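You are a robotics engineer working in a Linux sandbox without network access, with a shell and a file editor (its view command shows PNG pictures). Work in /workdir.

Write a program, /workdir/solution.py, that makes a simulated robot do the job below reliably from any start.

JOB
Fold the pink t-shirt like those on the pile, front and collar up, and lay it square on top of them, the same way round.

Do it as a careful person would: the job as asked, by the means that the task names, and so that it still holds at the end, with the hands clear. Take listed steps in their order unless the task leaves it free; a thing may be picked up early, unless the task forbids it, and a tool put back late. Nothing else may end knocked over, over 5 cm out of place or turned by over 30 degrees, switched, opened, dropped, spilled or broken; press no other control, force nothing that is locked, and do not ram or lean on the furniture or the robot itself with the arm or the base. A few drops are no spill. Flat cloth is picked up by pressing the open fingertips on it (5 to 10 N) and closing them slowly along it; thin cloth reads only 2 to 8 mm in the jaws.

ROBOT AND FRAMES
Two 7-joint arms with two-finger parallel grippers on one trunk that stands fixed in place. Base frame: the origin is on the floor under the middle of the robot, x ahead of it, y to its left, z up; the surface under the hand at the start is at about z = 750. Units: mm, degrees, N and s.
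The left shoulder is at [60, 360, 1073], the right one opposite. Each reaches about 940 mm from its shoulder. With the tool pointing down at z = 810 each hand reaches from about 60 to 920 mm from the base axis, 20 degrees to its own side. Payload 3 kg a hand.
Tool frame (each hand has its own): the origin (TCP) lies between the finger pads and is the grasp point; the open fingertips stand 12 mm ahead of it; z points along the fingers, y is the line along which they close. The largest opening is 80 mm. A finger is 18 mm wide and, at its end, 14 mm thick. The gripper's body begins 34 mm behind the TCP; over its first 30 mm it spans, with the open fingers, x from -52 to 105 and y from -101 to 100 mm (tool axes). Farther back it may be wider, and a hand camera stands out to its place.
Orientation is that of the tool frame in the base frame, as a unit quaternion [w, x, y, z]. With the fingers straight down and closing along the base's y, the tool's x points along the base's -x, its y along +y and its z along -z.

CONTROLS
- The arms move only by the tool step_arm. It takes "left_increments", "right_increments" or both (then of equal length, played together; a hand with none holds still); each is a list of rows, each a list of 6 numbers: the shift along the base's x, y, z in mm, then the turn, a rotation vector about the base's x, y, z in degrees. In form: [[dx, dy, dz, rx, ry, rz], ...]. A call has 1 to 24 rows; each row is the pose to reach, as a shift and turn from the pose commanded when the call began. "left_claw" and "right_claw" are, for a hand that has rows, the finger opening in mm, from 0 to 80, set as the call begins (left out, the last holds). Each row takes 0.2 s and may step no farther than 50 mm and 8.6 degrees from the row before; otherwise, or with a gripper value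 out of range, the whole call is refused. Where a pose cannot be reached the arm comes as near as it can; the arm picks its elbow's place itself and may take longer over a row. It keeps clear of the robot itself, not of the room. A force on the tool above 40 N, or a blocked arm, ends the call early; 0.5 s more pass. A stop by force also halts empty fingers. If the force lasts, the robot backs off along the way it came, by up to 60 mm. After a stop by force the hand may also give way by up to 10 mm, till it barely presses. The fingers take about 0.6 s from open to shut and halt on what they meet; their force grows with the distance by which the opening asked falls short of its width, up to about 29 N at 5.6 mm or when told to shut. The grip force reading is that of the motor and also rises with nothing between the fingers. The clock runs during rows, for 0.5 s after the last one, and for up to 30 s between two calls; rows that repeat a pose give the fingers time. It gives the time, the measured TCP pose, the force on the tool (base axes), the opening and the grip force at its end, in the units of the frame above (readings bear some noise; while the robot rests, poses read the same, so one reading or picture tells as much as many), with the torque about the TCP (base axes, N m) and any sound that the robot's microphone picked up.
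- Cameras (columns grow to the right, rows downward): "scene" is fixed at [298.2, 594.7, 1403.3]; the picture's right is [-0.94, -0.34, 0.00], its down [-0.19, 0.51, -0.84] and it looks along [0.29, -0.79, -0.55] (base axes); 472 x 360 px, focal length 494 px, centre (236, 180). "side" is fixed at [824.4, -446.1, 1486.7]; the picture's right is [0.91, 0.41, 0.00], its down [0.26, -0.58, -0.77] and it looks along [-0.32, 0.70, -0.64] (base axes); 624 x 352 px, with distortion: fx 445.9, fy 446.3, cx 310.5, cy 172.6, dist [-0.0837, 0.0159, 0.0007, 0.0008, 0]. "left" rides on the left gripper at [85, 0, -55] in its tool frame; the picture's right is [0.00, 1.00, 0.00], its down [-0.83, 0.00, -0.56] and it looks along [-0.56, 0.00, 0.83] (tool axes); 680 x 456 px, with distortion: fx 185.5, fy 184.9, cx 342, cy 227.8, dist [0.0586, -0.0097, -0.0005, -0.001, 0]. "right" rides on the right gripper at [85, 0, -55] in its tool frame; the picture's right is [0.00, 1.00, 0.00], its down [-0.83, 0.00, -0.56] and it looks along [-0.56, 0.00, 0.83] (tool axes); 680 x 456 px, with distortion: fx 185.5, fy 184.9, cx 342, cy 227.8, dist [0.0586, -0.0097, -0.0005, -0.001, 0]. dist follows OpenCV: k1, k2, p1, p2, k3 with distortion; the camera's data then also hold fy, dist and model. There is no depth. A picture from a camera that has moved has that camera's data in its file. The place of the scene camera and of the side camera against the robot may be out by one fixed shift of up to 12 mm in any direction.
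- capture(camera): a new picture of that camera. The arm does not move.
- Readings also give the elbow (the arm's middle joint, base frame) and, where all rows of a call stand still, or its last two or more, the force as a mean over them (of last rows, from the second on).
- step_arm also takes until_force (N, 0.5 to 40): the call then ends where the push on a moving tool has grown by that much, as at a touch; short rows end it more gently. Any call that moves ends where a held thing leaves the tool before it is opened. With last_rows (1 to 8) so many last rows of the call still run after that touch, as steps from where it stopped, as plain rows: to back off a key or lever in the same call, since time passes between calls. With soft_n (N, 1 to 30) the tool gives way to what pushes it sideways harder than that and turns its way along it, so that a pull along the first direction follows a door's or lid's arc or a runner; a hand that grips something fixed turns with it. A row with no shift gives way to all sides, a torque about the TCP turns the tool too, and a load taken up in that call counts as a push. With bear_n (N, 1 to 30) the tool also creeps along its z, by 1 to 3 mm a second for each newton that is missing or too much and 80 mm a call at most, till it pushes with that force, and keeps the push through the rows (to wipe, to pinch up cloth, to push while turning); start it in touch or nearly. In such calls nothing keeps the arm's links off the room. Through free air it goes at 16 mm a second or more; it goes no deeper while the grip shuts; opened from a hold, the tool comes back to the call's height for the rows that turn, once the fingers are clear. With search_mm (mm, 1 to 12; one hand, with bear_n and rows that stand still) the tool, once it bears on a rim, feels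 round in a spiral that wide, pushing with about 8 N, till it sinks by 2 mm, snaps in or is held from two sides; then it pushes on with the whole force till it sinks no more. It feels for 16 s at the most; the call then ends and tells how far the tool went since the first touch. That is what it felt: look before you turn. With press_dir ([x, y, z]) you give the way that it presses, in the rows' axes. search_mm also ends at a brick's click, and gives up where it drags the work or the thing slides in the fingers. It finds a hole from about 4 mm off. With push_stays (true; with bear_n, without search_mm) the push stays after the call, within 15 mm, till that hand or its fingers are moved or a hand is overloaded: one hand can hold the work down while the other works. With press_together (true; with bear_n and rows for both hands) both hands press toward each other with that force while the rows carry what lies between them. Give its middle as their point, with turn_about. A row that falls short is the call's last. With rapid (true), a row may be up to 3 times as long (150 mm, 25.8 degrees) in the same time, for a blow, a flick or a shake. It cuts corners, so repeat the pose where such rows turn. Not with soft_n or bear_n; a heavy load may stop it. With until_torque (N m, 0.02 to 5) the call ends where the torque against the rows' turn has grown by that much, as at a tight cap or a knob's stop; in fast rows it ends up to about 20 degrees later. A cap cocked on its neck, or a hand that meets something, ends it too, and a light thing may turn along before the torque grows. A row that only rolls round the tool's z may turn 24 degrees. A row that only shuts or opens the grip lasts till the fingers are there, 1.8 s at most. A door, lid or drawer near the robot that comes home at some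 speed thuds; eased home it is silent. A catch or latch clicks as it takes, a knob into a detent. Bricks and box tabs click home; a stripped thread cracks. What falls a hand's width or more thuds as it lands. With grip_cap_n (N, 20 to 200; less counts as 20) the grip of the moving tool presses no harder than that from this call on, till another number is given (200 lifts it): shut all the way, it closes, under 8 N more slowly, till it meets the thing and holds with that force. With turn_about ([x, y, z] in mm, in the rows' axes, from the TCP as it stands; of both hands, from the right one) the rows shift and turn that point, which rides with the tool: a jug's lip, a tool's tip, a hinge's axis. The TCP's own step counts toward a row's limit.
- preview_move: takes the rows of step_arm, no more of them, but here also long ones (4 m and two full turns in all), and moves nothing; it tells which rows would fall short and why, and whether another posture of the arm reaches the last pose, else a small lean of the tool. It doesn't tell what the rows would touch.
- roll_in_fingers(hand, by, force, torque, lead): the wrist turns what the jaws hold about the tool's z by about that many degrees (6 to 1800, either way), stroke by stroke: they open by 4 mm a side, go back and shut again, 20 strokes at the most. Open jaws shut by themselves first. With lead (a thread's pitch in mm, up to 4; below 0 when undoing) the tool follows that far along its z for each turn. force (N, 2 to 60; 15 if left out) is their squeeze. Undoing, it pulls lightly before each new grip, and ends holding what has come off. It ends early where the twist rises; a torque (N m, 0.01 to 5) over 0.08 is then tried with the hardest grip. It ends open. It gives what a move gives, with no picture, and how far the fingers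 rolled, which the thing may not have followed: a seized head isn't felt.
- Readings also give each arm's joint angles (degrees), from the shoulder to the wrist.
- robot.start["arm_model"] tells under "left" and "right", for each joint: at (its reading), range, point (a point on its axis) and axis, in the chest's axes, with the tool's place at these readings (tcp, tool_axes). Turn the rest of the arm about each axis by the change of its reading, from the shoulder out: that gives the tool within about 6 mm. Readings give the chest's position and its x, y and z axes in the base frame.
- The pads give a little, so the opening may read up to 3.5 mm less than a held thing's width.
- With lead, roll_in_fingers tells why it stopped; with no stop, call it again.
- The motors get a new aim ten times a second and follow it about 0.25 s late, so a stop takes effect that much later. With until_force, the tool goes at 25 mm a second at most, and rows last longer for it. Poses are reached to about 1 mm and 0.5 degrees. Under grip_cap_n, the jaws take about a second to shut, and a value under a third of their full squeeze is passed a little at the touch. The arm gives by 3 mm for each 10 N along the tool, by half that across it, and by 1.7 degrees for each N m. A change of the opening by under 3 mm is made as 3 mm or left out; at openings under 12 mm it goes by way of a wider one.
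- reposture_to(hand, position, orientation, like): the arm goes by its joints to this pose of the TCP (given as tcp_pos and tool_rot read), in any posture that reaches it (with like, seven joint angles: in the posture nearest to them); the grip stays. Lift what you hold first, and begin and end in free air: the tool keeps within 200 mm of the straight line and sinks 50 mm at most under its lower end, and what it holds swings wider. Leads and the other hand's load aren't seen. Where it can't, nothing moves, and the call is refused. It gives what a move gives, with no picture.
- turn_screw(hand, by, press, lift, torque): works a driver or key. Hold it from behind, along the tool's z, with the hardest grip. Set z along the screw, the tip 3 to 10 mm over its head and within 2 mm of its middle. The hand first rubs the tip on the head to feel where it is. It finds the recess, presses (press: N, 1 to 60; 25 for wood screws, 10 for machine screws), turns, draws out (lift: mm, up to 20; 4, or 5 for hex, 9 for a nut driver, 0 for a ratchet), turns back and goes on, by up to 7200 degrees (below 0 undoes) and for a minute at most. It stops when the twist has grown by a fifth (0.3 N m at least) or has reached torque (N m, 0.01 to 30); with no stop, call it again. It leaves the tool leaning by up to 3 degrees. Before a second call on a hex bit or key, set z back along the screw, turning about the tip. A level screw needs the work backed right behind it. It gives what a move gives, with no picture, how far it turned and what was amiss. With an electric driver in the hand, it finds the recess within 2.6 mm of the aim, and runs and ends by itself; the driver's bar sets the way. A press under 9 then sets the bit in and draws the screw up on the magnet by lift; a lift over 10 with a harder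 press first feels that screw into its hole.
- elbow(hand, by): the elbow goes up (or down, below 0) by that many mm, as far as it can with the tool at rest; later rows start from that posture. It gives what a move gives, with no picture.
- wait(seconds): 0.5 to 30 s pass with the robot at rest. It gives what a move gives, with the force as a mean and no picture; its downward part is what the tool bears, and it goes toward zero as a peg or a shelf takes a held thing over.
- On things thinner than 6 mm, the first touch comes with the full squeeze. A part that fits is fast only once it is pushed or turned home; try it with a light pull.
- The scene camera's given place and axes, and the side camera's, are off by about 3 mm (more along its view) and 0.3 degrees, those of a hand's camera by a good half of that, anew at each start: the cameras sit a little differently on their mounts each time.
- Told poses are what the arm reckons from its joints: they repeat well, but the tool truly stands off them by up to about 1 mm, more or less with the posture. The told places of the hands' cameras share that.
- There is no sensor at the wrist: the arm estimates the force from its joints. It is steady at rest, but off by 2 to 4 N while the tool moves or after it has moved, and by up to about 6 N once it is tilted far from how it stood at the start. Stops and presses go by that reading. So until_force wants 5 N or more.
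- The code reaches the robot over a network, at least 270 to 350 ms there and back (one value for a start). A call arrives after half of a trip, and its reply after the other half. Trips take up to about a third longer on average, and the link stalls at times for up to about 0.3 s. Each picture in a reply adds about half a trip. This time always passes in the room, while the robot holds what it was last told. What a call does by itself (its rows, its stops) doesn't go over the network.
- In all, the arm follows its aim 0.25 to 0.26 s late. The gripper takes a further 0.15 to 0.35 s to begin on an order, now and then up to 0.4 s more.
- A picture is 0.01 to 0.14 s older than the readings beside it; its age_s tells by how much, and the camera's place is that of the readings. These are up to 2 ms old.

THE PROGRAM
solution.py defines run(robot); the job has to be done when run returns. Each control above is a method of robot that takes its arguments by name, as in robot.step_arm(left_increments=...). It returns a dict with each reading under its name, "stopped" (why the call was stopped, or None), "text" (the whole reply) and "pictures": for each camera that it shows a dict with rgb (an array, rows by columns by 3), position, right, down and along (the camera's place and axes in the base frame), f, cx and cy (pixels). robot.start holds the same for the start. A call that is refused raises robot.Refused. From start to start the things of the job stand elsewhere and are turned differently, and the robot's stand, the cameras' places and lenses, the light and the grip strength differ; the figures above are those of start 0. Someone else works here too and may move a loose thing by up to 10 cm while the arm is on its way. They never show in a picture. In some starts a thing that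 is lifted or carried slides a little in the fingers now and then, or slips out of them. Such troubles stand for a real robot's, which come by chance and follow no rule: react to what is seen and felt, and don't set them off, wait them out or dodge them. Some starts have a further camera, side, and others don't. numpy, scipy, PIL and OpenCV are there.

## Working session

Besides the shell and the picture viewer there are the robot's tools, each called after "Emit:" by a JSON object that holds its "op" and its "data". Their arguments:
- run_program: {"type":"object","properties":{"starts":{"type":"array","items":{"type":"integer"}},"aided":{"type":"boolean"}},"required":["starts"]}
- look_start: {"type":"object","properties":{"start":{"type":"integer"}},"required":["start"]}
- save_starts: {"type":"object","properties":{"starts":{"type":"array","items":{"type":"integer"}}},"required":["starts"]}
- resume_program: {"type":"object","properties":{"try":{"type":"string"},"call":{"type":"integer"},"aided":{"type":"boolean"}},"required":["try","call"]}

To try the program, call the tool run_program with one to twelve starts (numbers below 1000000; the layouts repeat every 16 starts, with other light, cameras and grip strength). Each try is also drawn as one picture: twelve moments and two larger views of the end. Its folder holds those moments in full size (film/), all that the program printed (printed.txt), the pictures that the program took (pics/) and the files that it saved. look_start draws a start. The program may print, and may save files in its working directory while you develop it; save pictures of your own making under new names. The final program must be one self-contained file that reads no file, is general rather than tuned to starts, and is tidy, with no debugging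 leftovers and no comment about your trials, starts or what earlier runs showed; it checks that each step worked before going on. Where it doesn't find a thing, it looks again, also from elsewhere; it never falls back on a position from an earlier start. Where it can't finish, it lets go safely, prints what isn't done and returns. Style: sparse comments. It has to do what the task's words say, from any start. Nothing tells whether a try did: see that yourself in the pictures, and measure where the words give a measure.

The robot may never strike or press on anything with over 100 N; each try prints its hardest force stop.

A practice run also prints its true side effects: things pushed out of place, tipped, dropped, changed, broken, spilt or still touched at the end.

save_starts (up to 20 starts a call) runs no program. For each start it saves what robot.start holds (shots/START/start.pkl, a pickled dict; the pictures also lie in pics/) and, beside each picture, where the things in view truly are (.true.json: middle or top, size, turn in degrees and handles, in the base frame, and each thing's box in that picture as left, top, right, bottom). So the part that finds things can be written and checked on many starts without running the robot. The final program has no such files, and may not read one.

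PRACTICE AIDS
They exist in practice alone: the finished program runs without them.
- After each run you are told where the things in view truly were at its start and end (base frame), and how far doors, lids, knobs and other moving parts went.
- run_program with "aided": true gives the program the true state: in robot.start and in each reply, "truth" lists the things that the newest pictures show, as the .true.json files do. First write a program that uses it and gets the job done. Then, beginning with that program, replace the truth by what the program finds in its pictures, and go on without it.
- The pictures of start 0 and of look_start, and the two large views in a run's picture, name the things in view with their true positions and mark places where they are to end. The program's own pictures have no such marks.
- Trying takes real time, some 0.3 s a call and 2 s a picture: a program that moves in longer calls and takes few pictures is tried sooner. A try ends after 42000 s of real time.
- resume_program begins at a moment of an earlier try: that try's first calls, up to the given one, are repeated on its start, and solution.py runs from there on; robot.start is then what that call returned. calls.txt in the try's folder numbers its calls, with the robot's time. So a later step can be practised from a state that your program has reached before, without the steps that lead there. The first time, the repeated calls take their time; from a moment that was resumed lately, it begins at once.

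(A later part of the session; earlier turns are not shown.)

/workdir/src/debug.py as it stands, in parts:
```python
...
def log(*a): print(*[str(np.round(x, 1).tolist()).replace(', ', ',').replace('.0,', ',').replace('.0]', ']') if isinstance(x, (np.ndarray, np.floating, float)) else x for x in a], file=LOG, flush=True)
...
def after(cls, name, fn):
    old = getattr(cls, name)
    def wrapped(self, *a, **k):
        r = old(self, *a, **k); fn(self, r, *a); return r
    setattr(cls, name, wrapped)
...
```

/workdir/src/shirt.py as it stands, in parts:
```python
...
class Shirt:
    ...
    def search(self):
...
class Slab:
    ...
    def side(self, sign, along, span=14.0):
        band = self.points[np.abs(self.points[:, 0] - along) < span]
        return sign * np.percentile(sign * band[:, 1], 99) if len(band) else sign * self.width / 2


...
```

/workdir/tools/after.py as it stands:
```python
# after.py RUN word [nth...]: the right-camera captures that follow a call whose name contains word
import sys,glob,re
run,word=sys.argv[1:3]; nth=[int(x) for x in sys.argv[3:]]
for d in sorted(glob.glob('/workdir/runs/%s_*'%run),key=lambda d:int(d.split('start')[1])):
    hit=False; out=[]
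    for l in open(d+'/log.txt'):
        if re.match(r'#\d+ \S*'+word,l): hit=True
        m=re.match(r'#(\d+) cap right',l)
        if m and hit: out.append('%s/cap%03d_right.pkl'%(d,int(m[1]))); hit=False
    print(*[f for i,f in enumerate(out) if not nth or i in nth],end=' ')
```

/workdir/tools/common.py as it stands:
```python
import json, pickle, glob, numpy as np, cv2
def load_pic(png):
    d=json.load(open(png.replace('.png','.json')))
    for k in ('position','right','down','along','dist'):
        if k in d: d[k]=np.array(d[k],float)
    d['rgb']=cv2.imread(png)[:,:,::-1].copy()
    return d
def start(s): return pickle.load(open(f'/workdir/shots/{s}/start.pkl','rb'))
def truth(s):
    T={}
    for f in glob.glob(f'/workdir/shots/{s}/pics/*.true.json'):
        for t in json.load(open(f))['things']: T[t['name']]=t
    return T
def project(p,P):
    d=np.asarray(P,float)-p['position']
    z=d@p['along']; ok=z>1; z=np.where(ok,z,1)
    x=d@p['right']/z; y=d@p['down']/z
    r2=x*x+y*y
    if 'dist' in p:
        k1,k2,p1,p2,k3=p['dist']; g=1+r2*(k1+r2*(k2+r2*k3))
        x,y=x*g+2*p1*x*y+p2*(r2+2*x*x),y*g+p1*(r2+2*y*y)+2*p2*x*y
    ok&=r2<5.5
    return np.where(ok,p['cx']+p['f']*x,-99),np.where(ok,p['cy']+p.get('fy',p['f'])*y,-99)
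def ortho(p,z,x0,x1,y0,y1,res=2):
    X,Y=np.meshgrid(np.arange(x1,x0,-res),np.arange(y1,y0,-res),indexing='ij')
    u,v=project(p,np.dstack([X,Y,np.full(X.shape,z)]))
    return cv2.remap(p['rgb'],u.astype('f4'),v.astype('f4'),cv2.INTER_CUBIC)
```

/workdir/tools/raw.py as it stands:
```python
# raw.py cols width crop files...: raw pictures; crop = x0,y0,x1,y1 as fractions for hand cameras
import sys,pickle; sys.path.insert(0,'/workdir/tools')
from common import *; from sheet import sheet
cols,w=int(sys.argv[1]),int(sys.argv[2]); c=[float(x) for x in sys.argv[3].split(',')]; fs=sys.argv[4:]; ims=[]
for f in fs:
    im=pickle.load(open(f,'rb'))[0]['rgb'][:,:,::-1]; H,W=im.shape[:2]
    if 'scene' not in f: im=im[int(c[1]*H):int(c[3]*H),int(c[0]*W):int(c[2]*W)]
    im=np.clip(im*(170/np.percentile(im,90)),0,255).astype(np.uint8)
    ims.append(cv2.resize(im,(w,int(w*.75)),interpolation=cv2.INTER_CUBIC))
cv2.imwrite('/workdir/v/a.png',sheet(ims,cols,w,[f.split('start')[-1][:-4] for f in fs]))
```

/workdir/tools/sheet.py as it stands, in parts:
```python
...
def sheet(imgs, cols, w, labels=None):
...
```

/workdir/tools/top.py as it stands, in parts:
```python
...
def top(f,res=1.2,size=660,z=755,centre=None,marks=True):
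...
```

View /workdir/v/a.png

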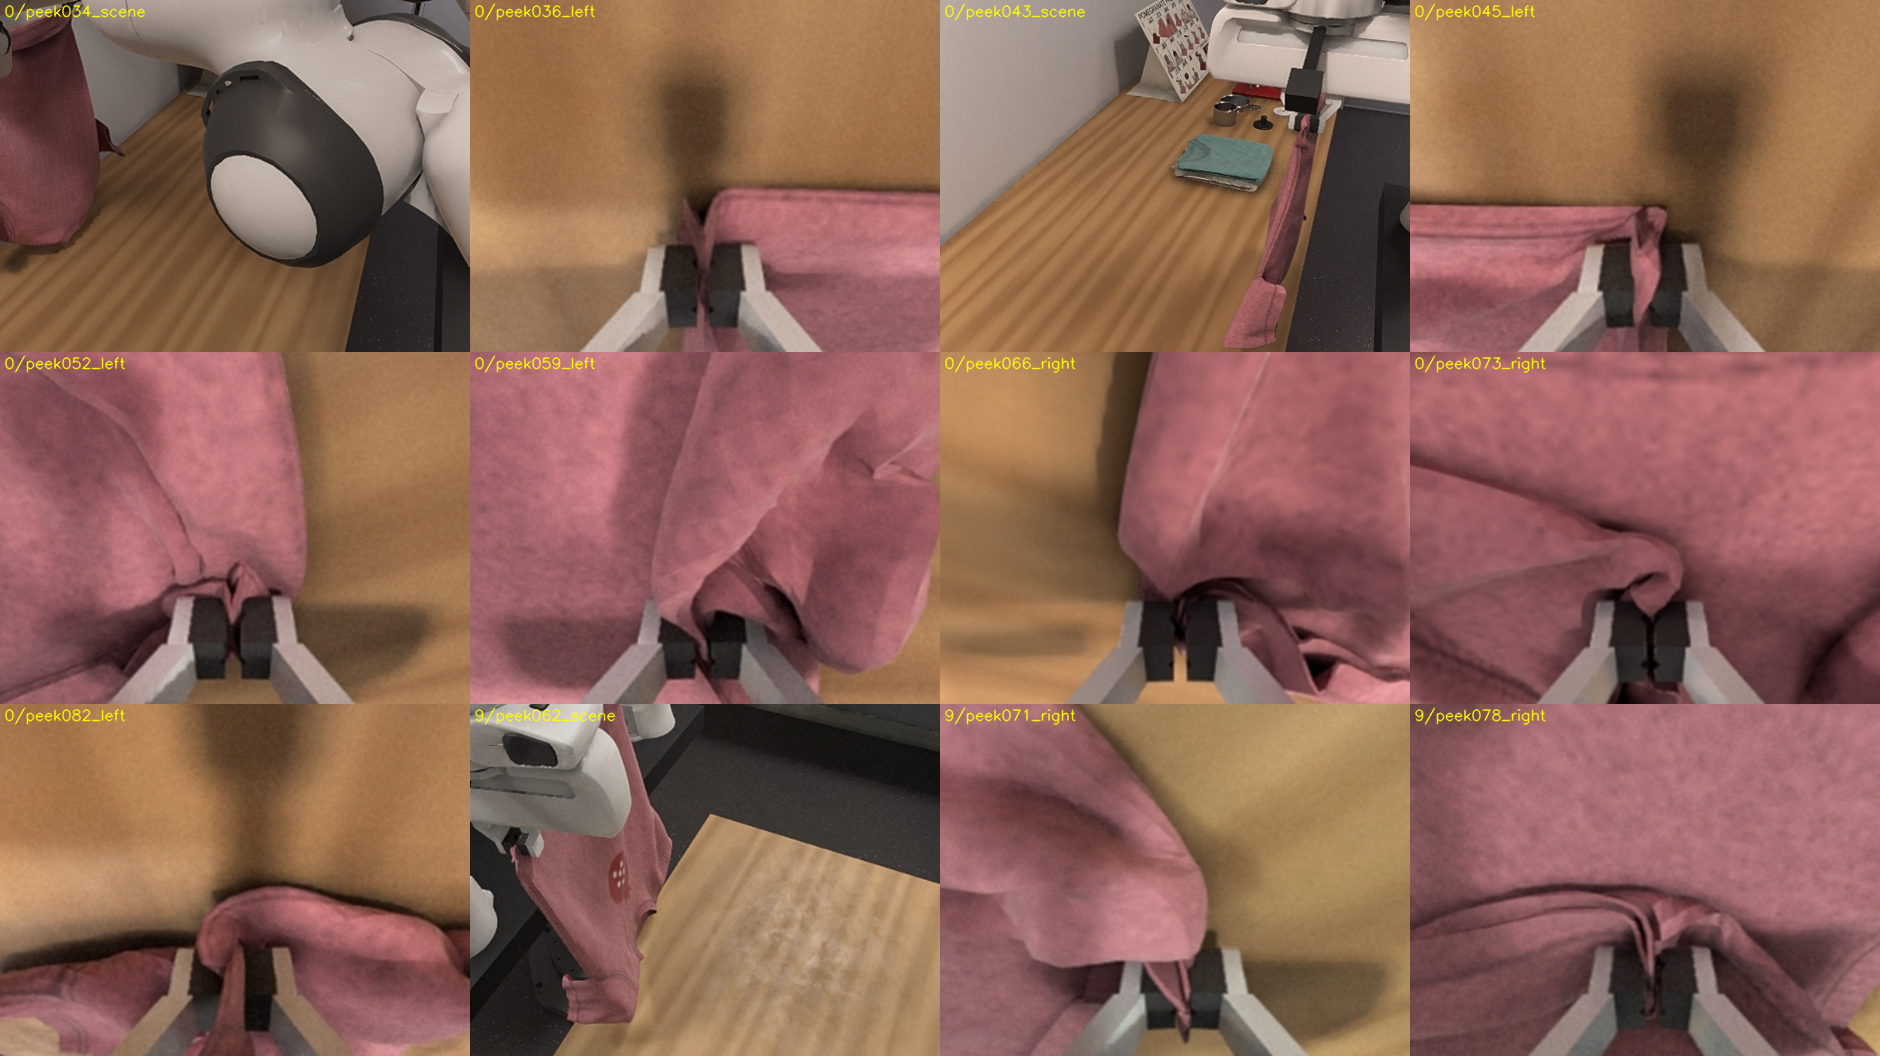

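```bash
cd /workdir
grep -v "cap" runs/013_start12/log.txt | cut -c1-190 | sed -n '5,24p'; echo; grep -v cap runs/013_start43/log.txt | cut -c1-190 | grep -B5 -A1 MISHAP; echo;  grep -v cap runs/013_start13/log.txt | cut -c1-190 | grep -B4 -A1 MISHAP; echo; grep -v cap runs/013_start10/log.txt | cut -c1-190 | grep -B4 -A1 MISHAP
python tools/top.py 6 320 $(python tools/after.py 013 stretch_and_lay)
```

```text
  SHIRT err 48.6 [696.2,46.2,230.5] scale [86,86] crease [0,400] flat True area 31.3
#6 press<pinch t=9.6 +3.5 6r 80s l [594,96,777] f[0,2,3] g50.0 j3=5 | r [557,-282,1162] f[2,0,3] g80.0 j3=6 
#7 press<pinch t=10.6 +1.0 1r 71s l [594,96,776] f[0,1,5] g49.9 j3=5 
#8 pinch<pick_up t=12.9 +2.3 1r 149s l [594,96,776] f[0,-2,6] g6.2 j3=5 
  place 122.9 [510,-130] 60.0
#9 take_lowest_point<open_out t=18.3 +5.4 21r 258s l [745,276,894] f[-1,-2,0] g6.0 j3=2 | r [577,-69,1052] f[0,-1,2] g60.0 j3=16 
#11 press<pinch t=20.6 +2.3 6r 73s r [679,124,872] f[1,-2,2] g42.0 j3=17 
  MISHAP an arm fell short
  place 122.9 [510,-130] 60.0
#12 take_lowest_point<open_out t=26.4 +5.8 22r 195s l [745,277,892] f[0,-2,1] g5.4 j3=3 | r [577,-69,1051] f[2,0,2] g60.0 j3=21 
#14 press<pinch t=28.6 +2.2 6r 50s r [668,123,882] f[1,-2,2] g42.0 j3=20 
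  MISHAP an arm fell short
  place 122.9 [510,-130] 60.0
#15 take_lowest_point<open_out t=35.1 +6.5 22r 196s l [745,275,892] f[0,-1,0] g5.4 j3=4 | r [578,-72,1052] f[1,-2,1] g60.0 j3=25 
#17 press<pinch t=37.2 +2.1 6r 59s r [676,126,879] f[1,-2,2] g42.0 j3=24 
  MISHAP an arm fell short
  place 122.9 [510,-130] 60.0
#18 take_lowest_point<open_out t=43.7 +6.5 22r 350s l [745,276,893] f[0,1,-1] g5.3 j3=2 | r [578,-70,1049] f[1,-1,3] g60.0 j3=34 
#20 press<pinch t=46.0 +2.3 6r 92s r [669,123,879] f[1,0,2] g42.0 j3=29 
  MISHAP an arm fell short

#23 press<pinch t=59.9 +1.0 1r 30s l [573,-254,764] f[0,1,6] g41.9 j3=3 | r [772,-441,765] f[-1,2,4] g42.6 j3=-9 
#24 pinch<spread t=65.8 +5.9 1r 199s l [573,-255,764] f[0,0,6] g5.0 j3=3 | r [773,-440,765] f[-3,0,4] g6.6 j3=-9 
  place 77.3 [760,-200] 10
#25 stretch_and_lay<spread t=68.9 +3.1 7r 163s l [394,-124,1151] f[-1,0,0] g5.0 j3=21 | r [439,-396,1153] f[-2,1,-1] g6.6 j3=-11 
#26 stretch_and_lay<spread t=70.9 +2.0 23r 115s l [388,-93,1151] f[-1,2,0] g0.0 j3=20 | r [445,-427,1152] f[-1,1,0] g6.6 j3=-14 stopped in row 7 (left hand): the held thing left the tool; th
  MISHAP the cloth slipped out
  place 108.6 [470,-40] -60.0
--
  place 73.6 [500,-280] 60.0
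#72 take_lowest_point<open_out t=197.6 +7.1 23r 129s l [733,126,893] f[0,0,-1] g3.6 j3=35 | r [568,-221,1052] f[-1,0,1] g60.4 j3=0 
#74 press<pinch t=201.3 +3.7 7r 74s r [544,-250,762] f[-1,-1,2] g42.2 j3=0 
#75 press<pinch t=202.5 +1.2 1r 25s r [544,-250,762] f[-3,-2,8] g42.6 j3=0 
#76 pinch<take_lowest_point t=204.1 +1.6 1r 35s r [543,-249,762] f[-3,0,8] g4.3 j3=0 stopped in row 1 (right hand): the force on the tool passed its limit at 51 N (the readings are from afte
  MISHAP stopped in row 1 (right hand): the force on the tool passed its limit at 51 N (the readings are from after the stop); the commanded pose is now the me
  place 73.6 [500,-280] 60.0

#15 pinch<take_lowest_point t=41.3 +5.9 1r 195s r [621,-215,764] f[0,0,4] g3.7 j3=10 
  place 57.1 [810,-200] 10
#16 stretch_and_lay<open_out t=44.5 +3.2 7r 184s l [431,-57,1151] f[1,-1,1] g4.7 j3=24 | r [502,-463,1151] f[-1,1,-2] g3.7 j3=4 
#17 stretch_and_lay<open_out t=48.1 +3.6 15r 173s l [419,11,1151] f[1,-1,0] g0.0 j3=20 | r [515,-532,1152] f[0,1,-1] g3.7 j3=0 stopped in row 15 (left hand): the held thing left the tool; th
  MISHAP the cloth slipped out
  place 82.7 [560,0] -75.0

#70 pinch<take_lowest_point t=182.1 +5.9 1r 126s r [593,-171,767] f[0,1,10] g7.5 j3=-1 
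  place 76.0 [760,-200] 10
#71 stretch_and_lay<open_out t=185.4 +3.3 7r 59s l [383,-87,1153] f[0,0,0] g3.3 j3=78 | r [446,-436,1152] f[0,2,0] g6.3 j3=-14 
#72 stretch_and_lay<open_out t=188.9 +3.5 21r 52s l [374,-34,1153] f[1,0,0] g3.3 j3=59 | r [455,-489,1152] f[0,2,0] g0.0 j3=-19 stopped in row 13 (left hand): the force on the tool changed b
  MISHAP the cloth slipped out
  place 73.6 [500,-280] 60.0
```

View /workdir/v/a.png

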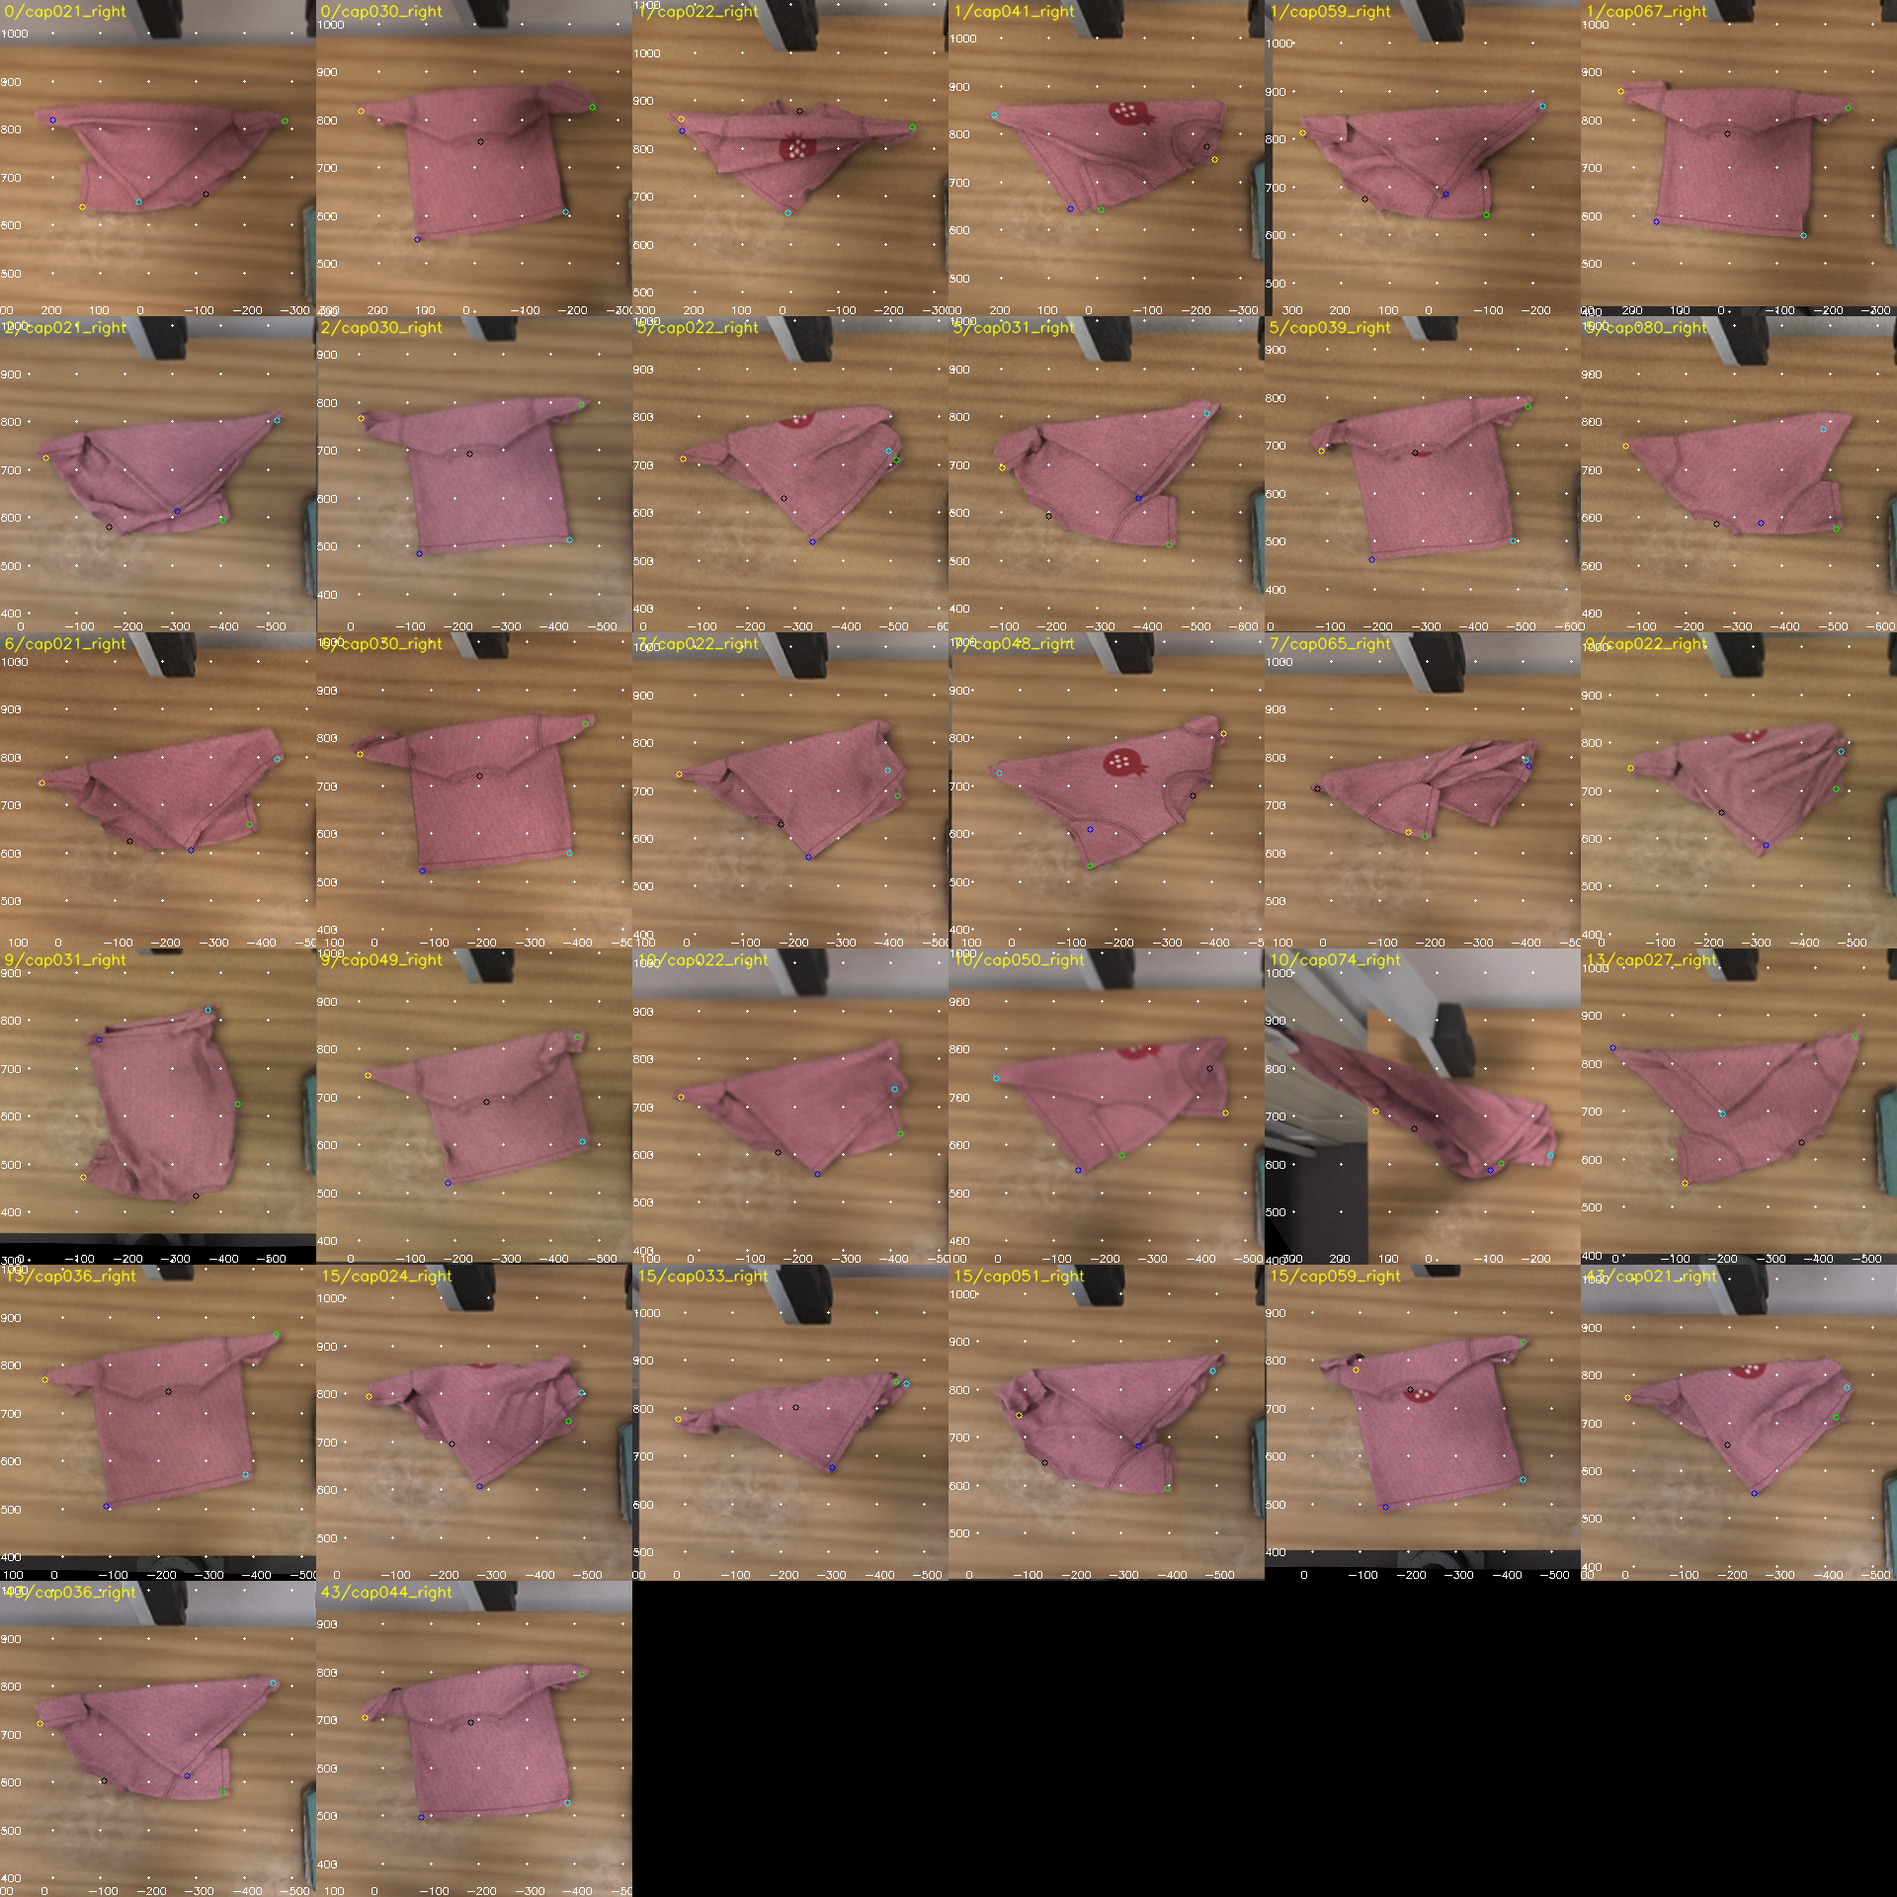

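```bash
cd /workdir && cat > /tmp/a.py <<'E'
import sys,glob,re,pickle; sys.path.insert(0,'/workdir/tools')
from top import *
ims=[];names=[]
for d in sorted(glob.glob('/workdir/runs/013_*'),key=lambda d:int(d.split('start')[1])):
    L=open(d+'/log.txt').read().split('\n'); k=0
    for i,l in enumerate(L):
        m=re.match(r'#(\d+) take_lowest',l)
        if not m or k>=2: continue
        n=int(m[1])+1; f=glob.glob('%s/cap%03d_*.pkl'%(d,n))
        if not f: continue
        p=[x for x in L[i+1:i+4] if 'press<' in x][0]; xy=np.array(eval(re.search(r'\[(-?\d+,-?\d+),\d+\]',p)[1]),float)
        im=top(f[0],1.1,350,centre=xy+[30,0]); cv2.drawMarker(im,(159,159+27),(255,255,255),0,10,1); ims.append(im); names.append(f[0].split('start')[-1][:-4]); k+=1
cv2.imwrite('/workdir/v/a.png',sheet(ims,6,318,names))
E
python /tmp/a.py
```

```text
(no output)
```

View /workdir/v/a.png

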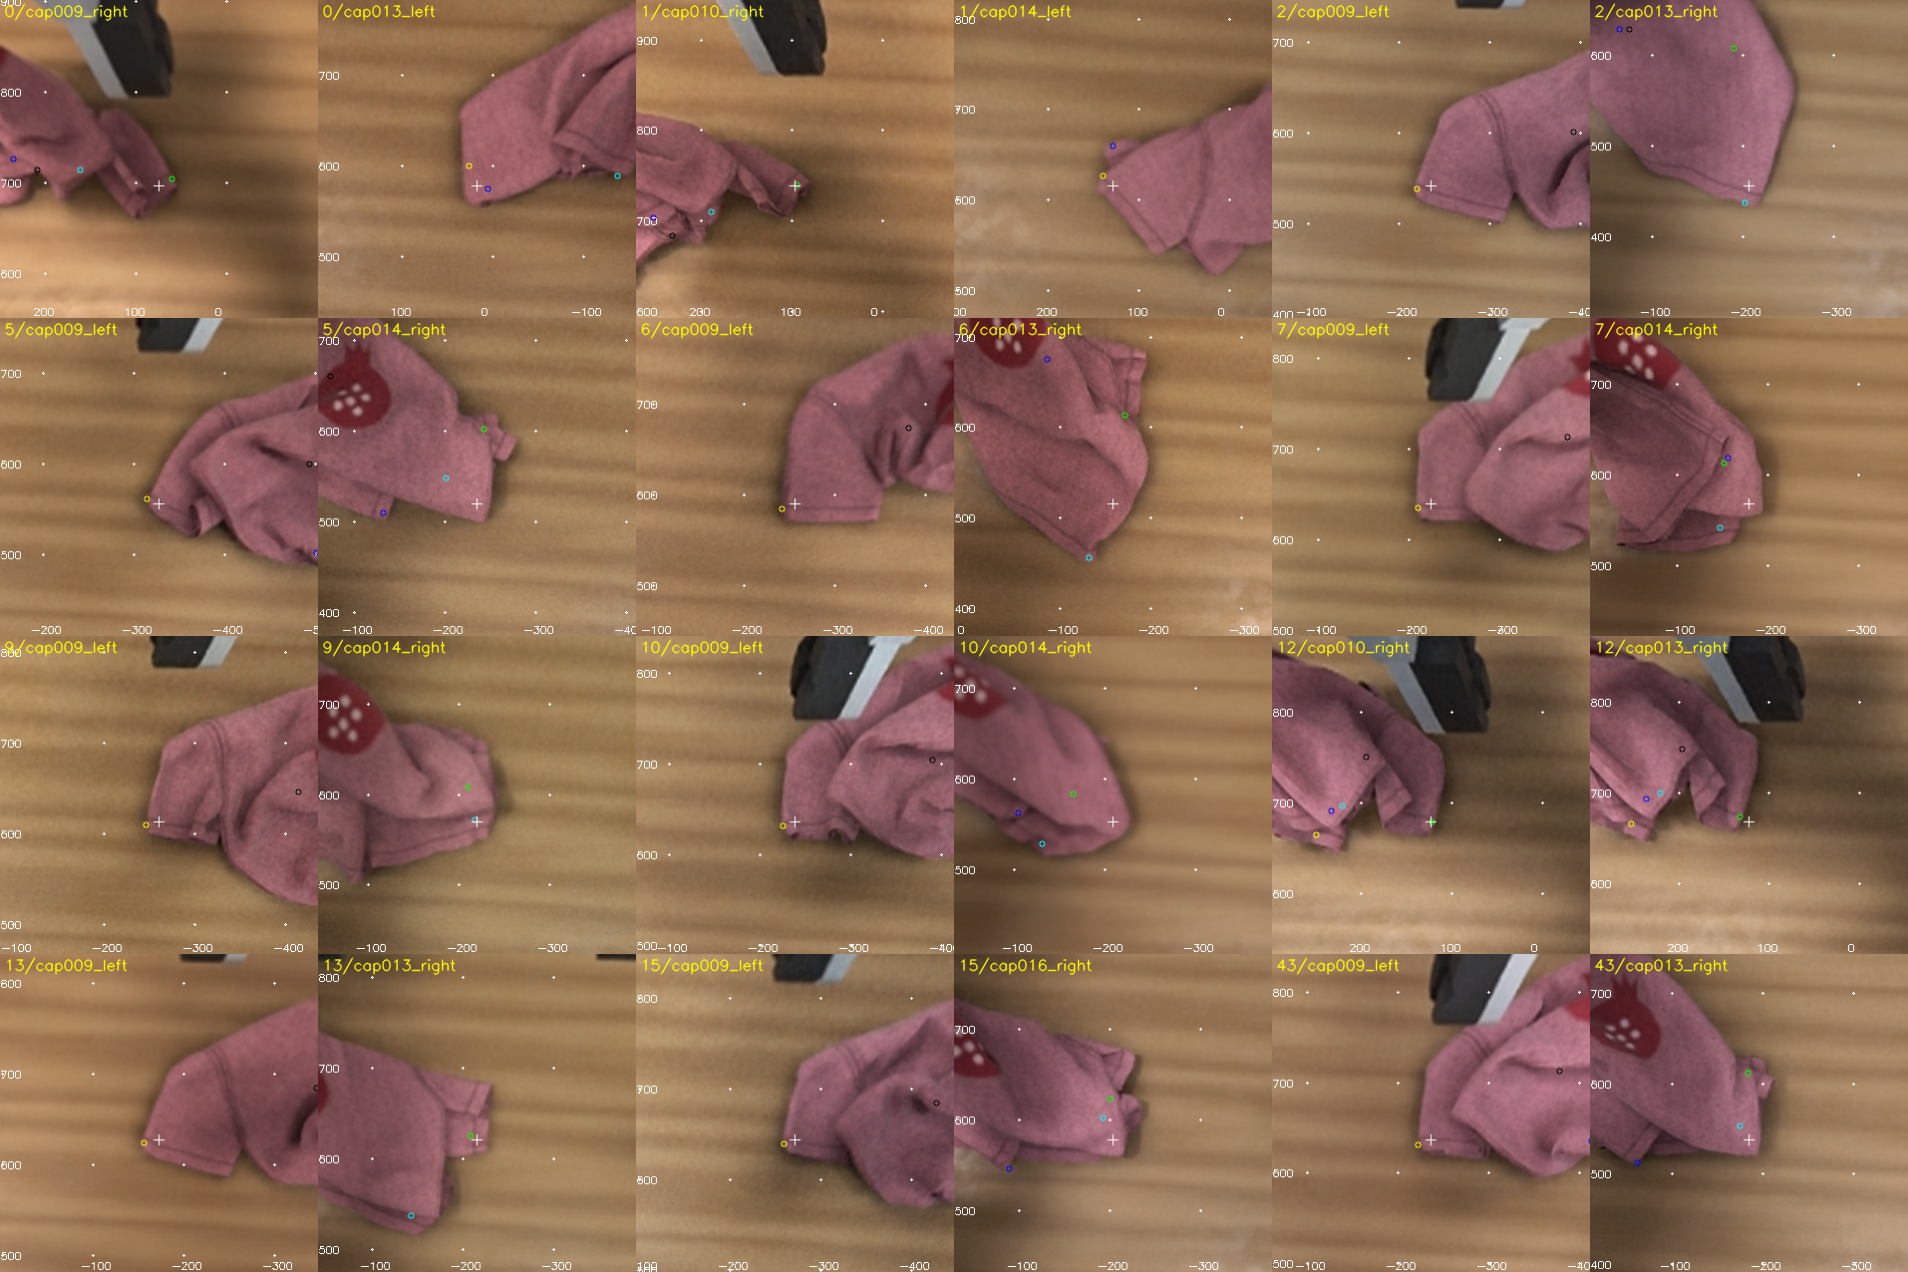

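```bash
cd /workdir && ls && wc -l src/*.py && cat build.sh
```

```text
build.sh
pics
runs
shots
solution.py
src
start0
tools
v
    55 src/base0.py
   400 src/core.py
   338 src/core_v1.py
    66 src/debug.py
    54 src/e1.py
   106 src/e2.py
    42 src/e3.py
    55 src/ghost.py
   426 src/job.py
   470 src/last_e2_solution.py
    23 src/probe.py
     8 src/real1.py
   152 src/shirt.py
    12 src/var1.py
  2207 total
#!/bin/sh
# build.sh [extra files]
cd /workdir; f=""; for x in "$@"; do f="$f src/$x.py"; done
cat src/core.py src/shirt.py src/job.py $f > solution.py
```

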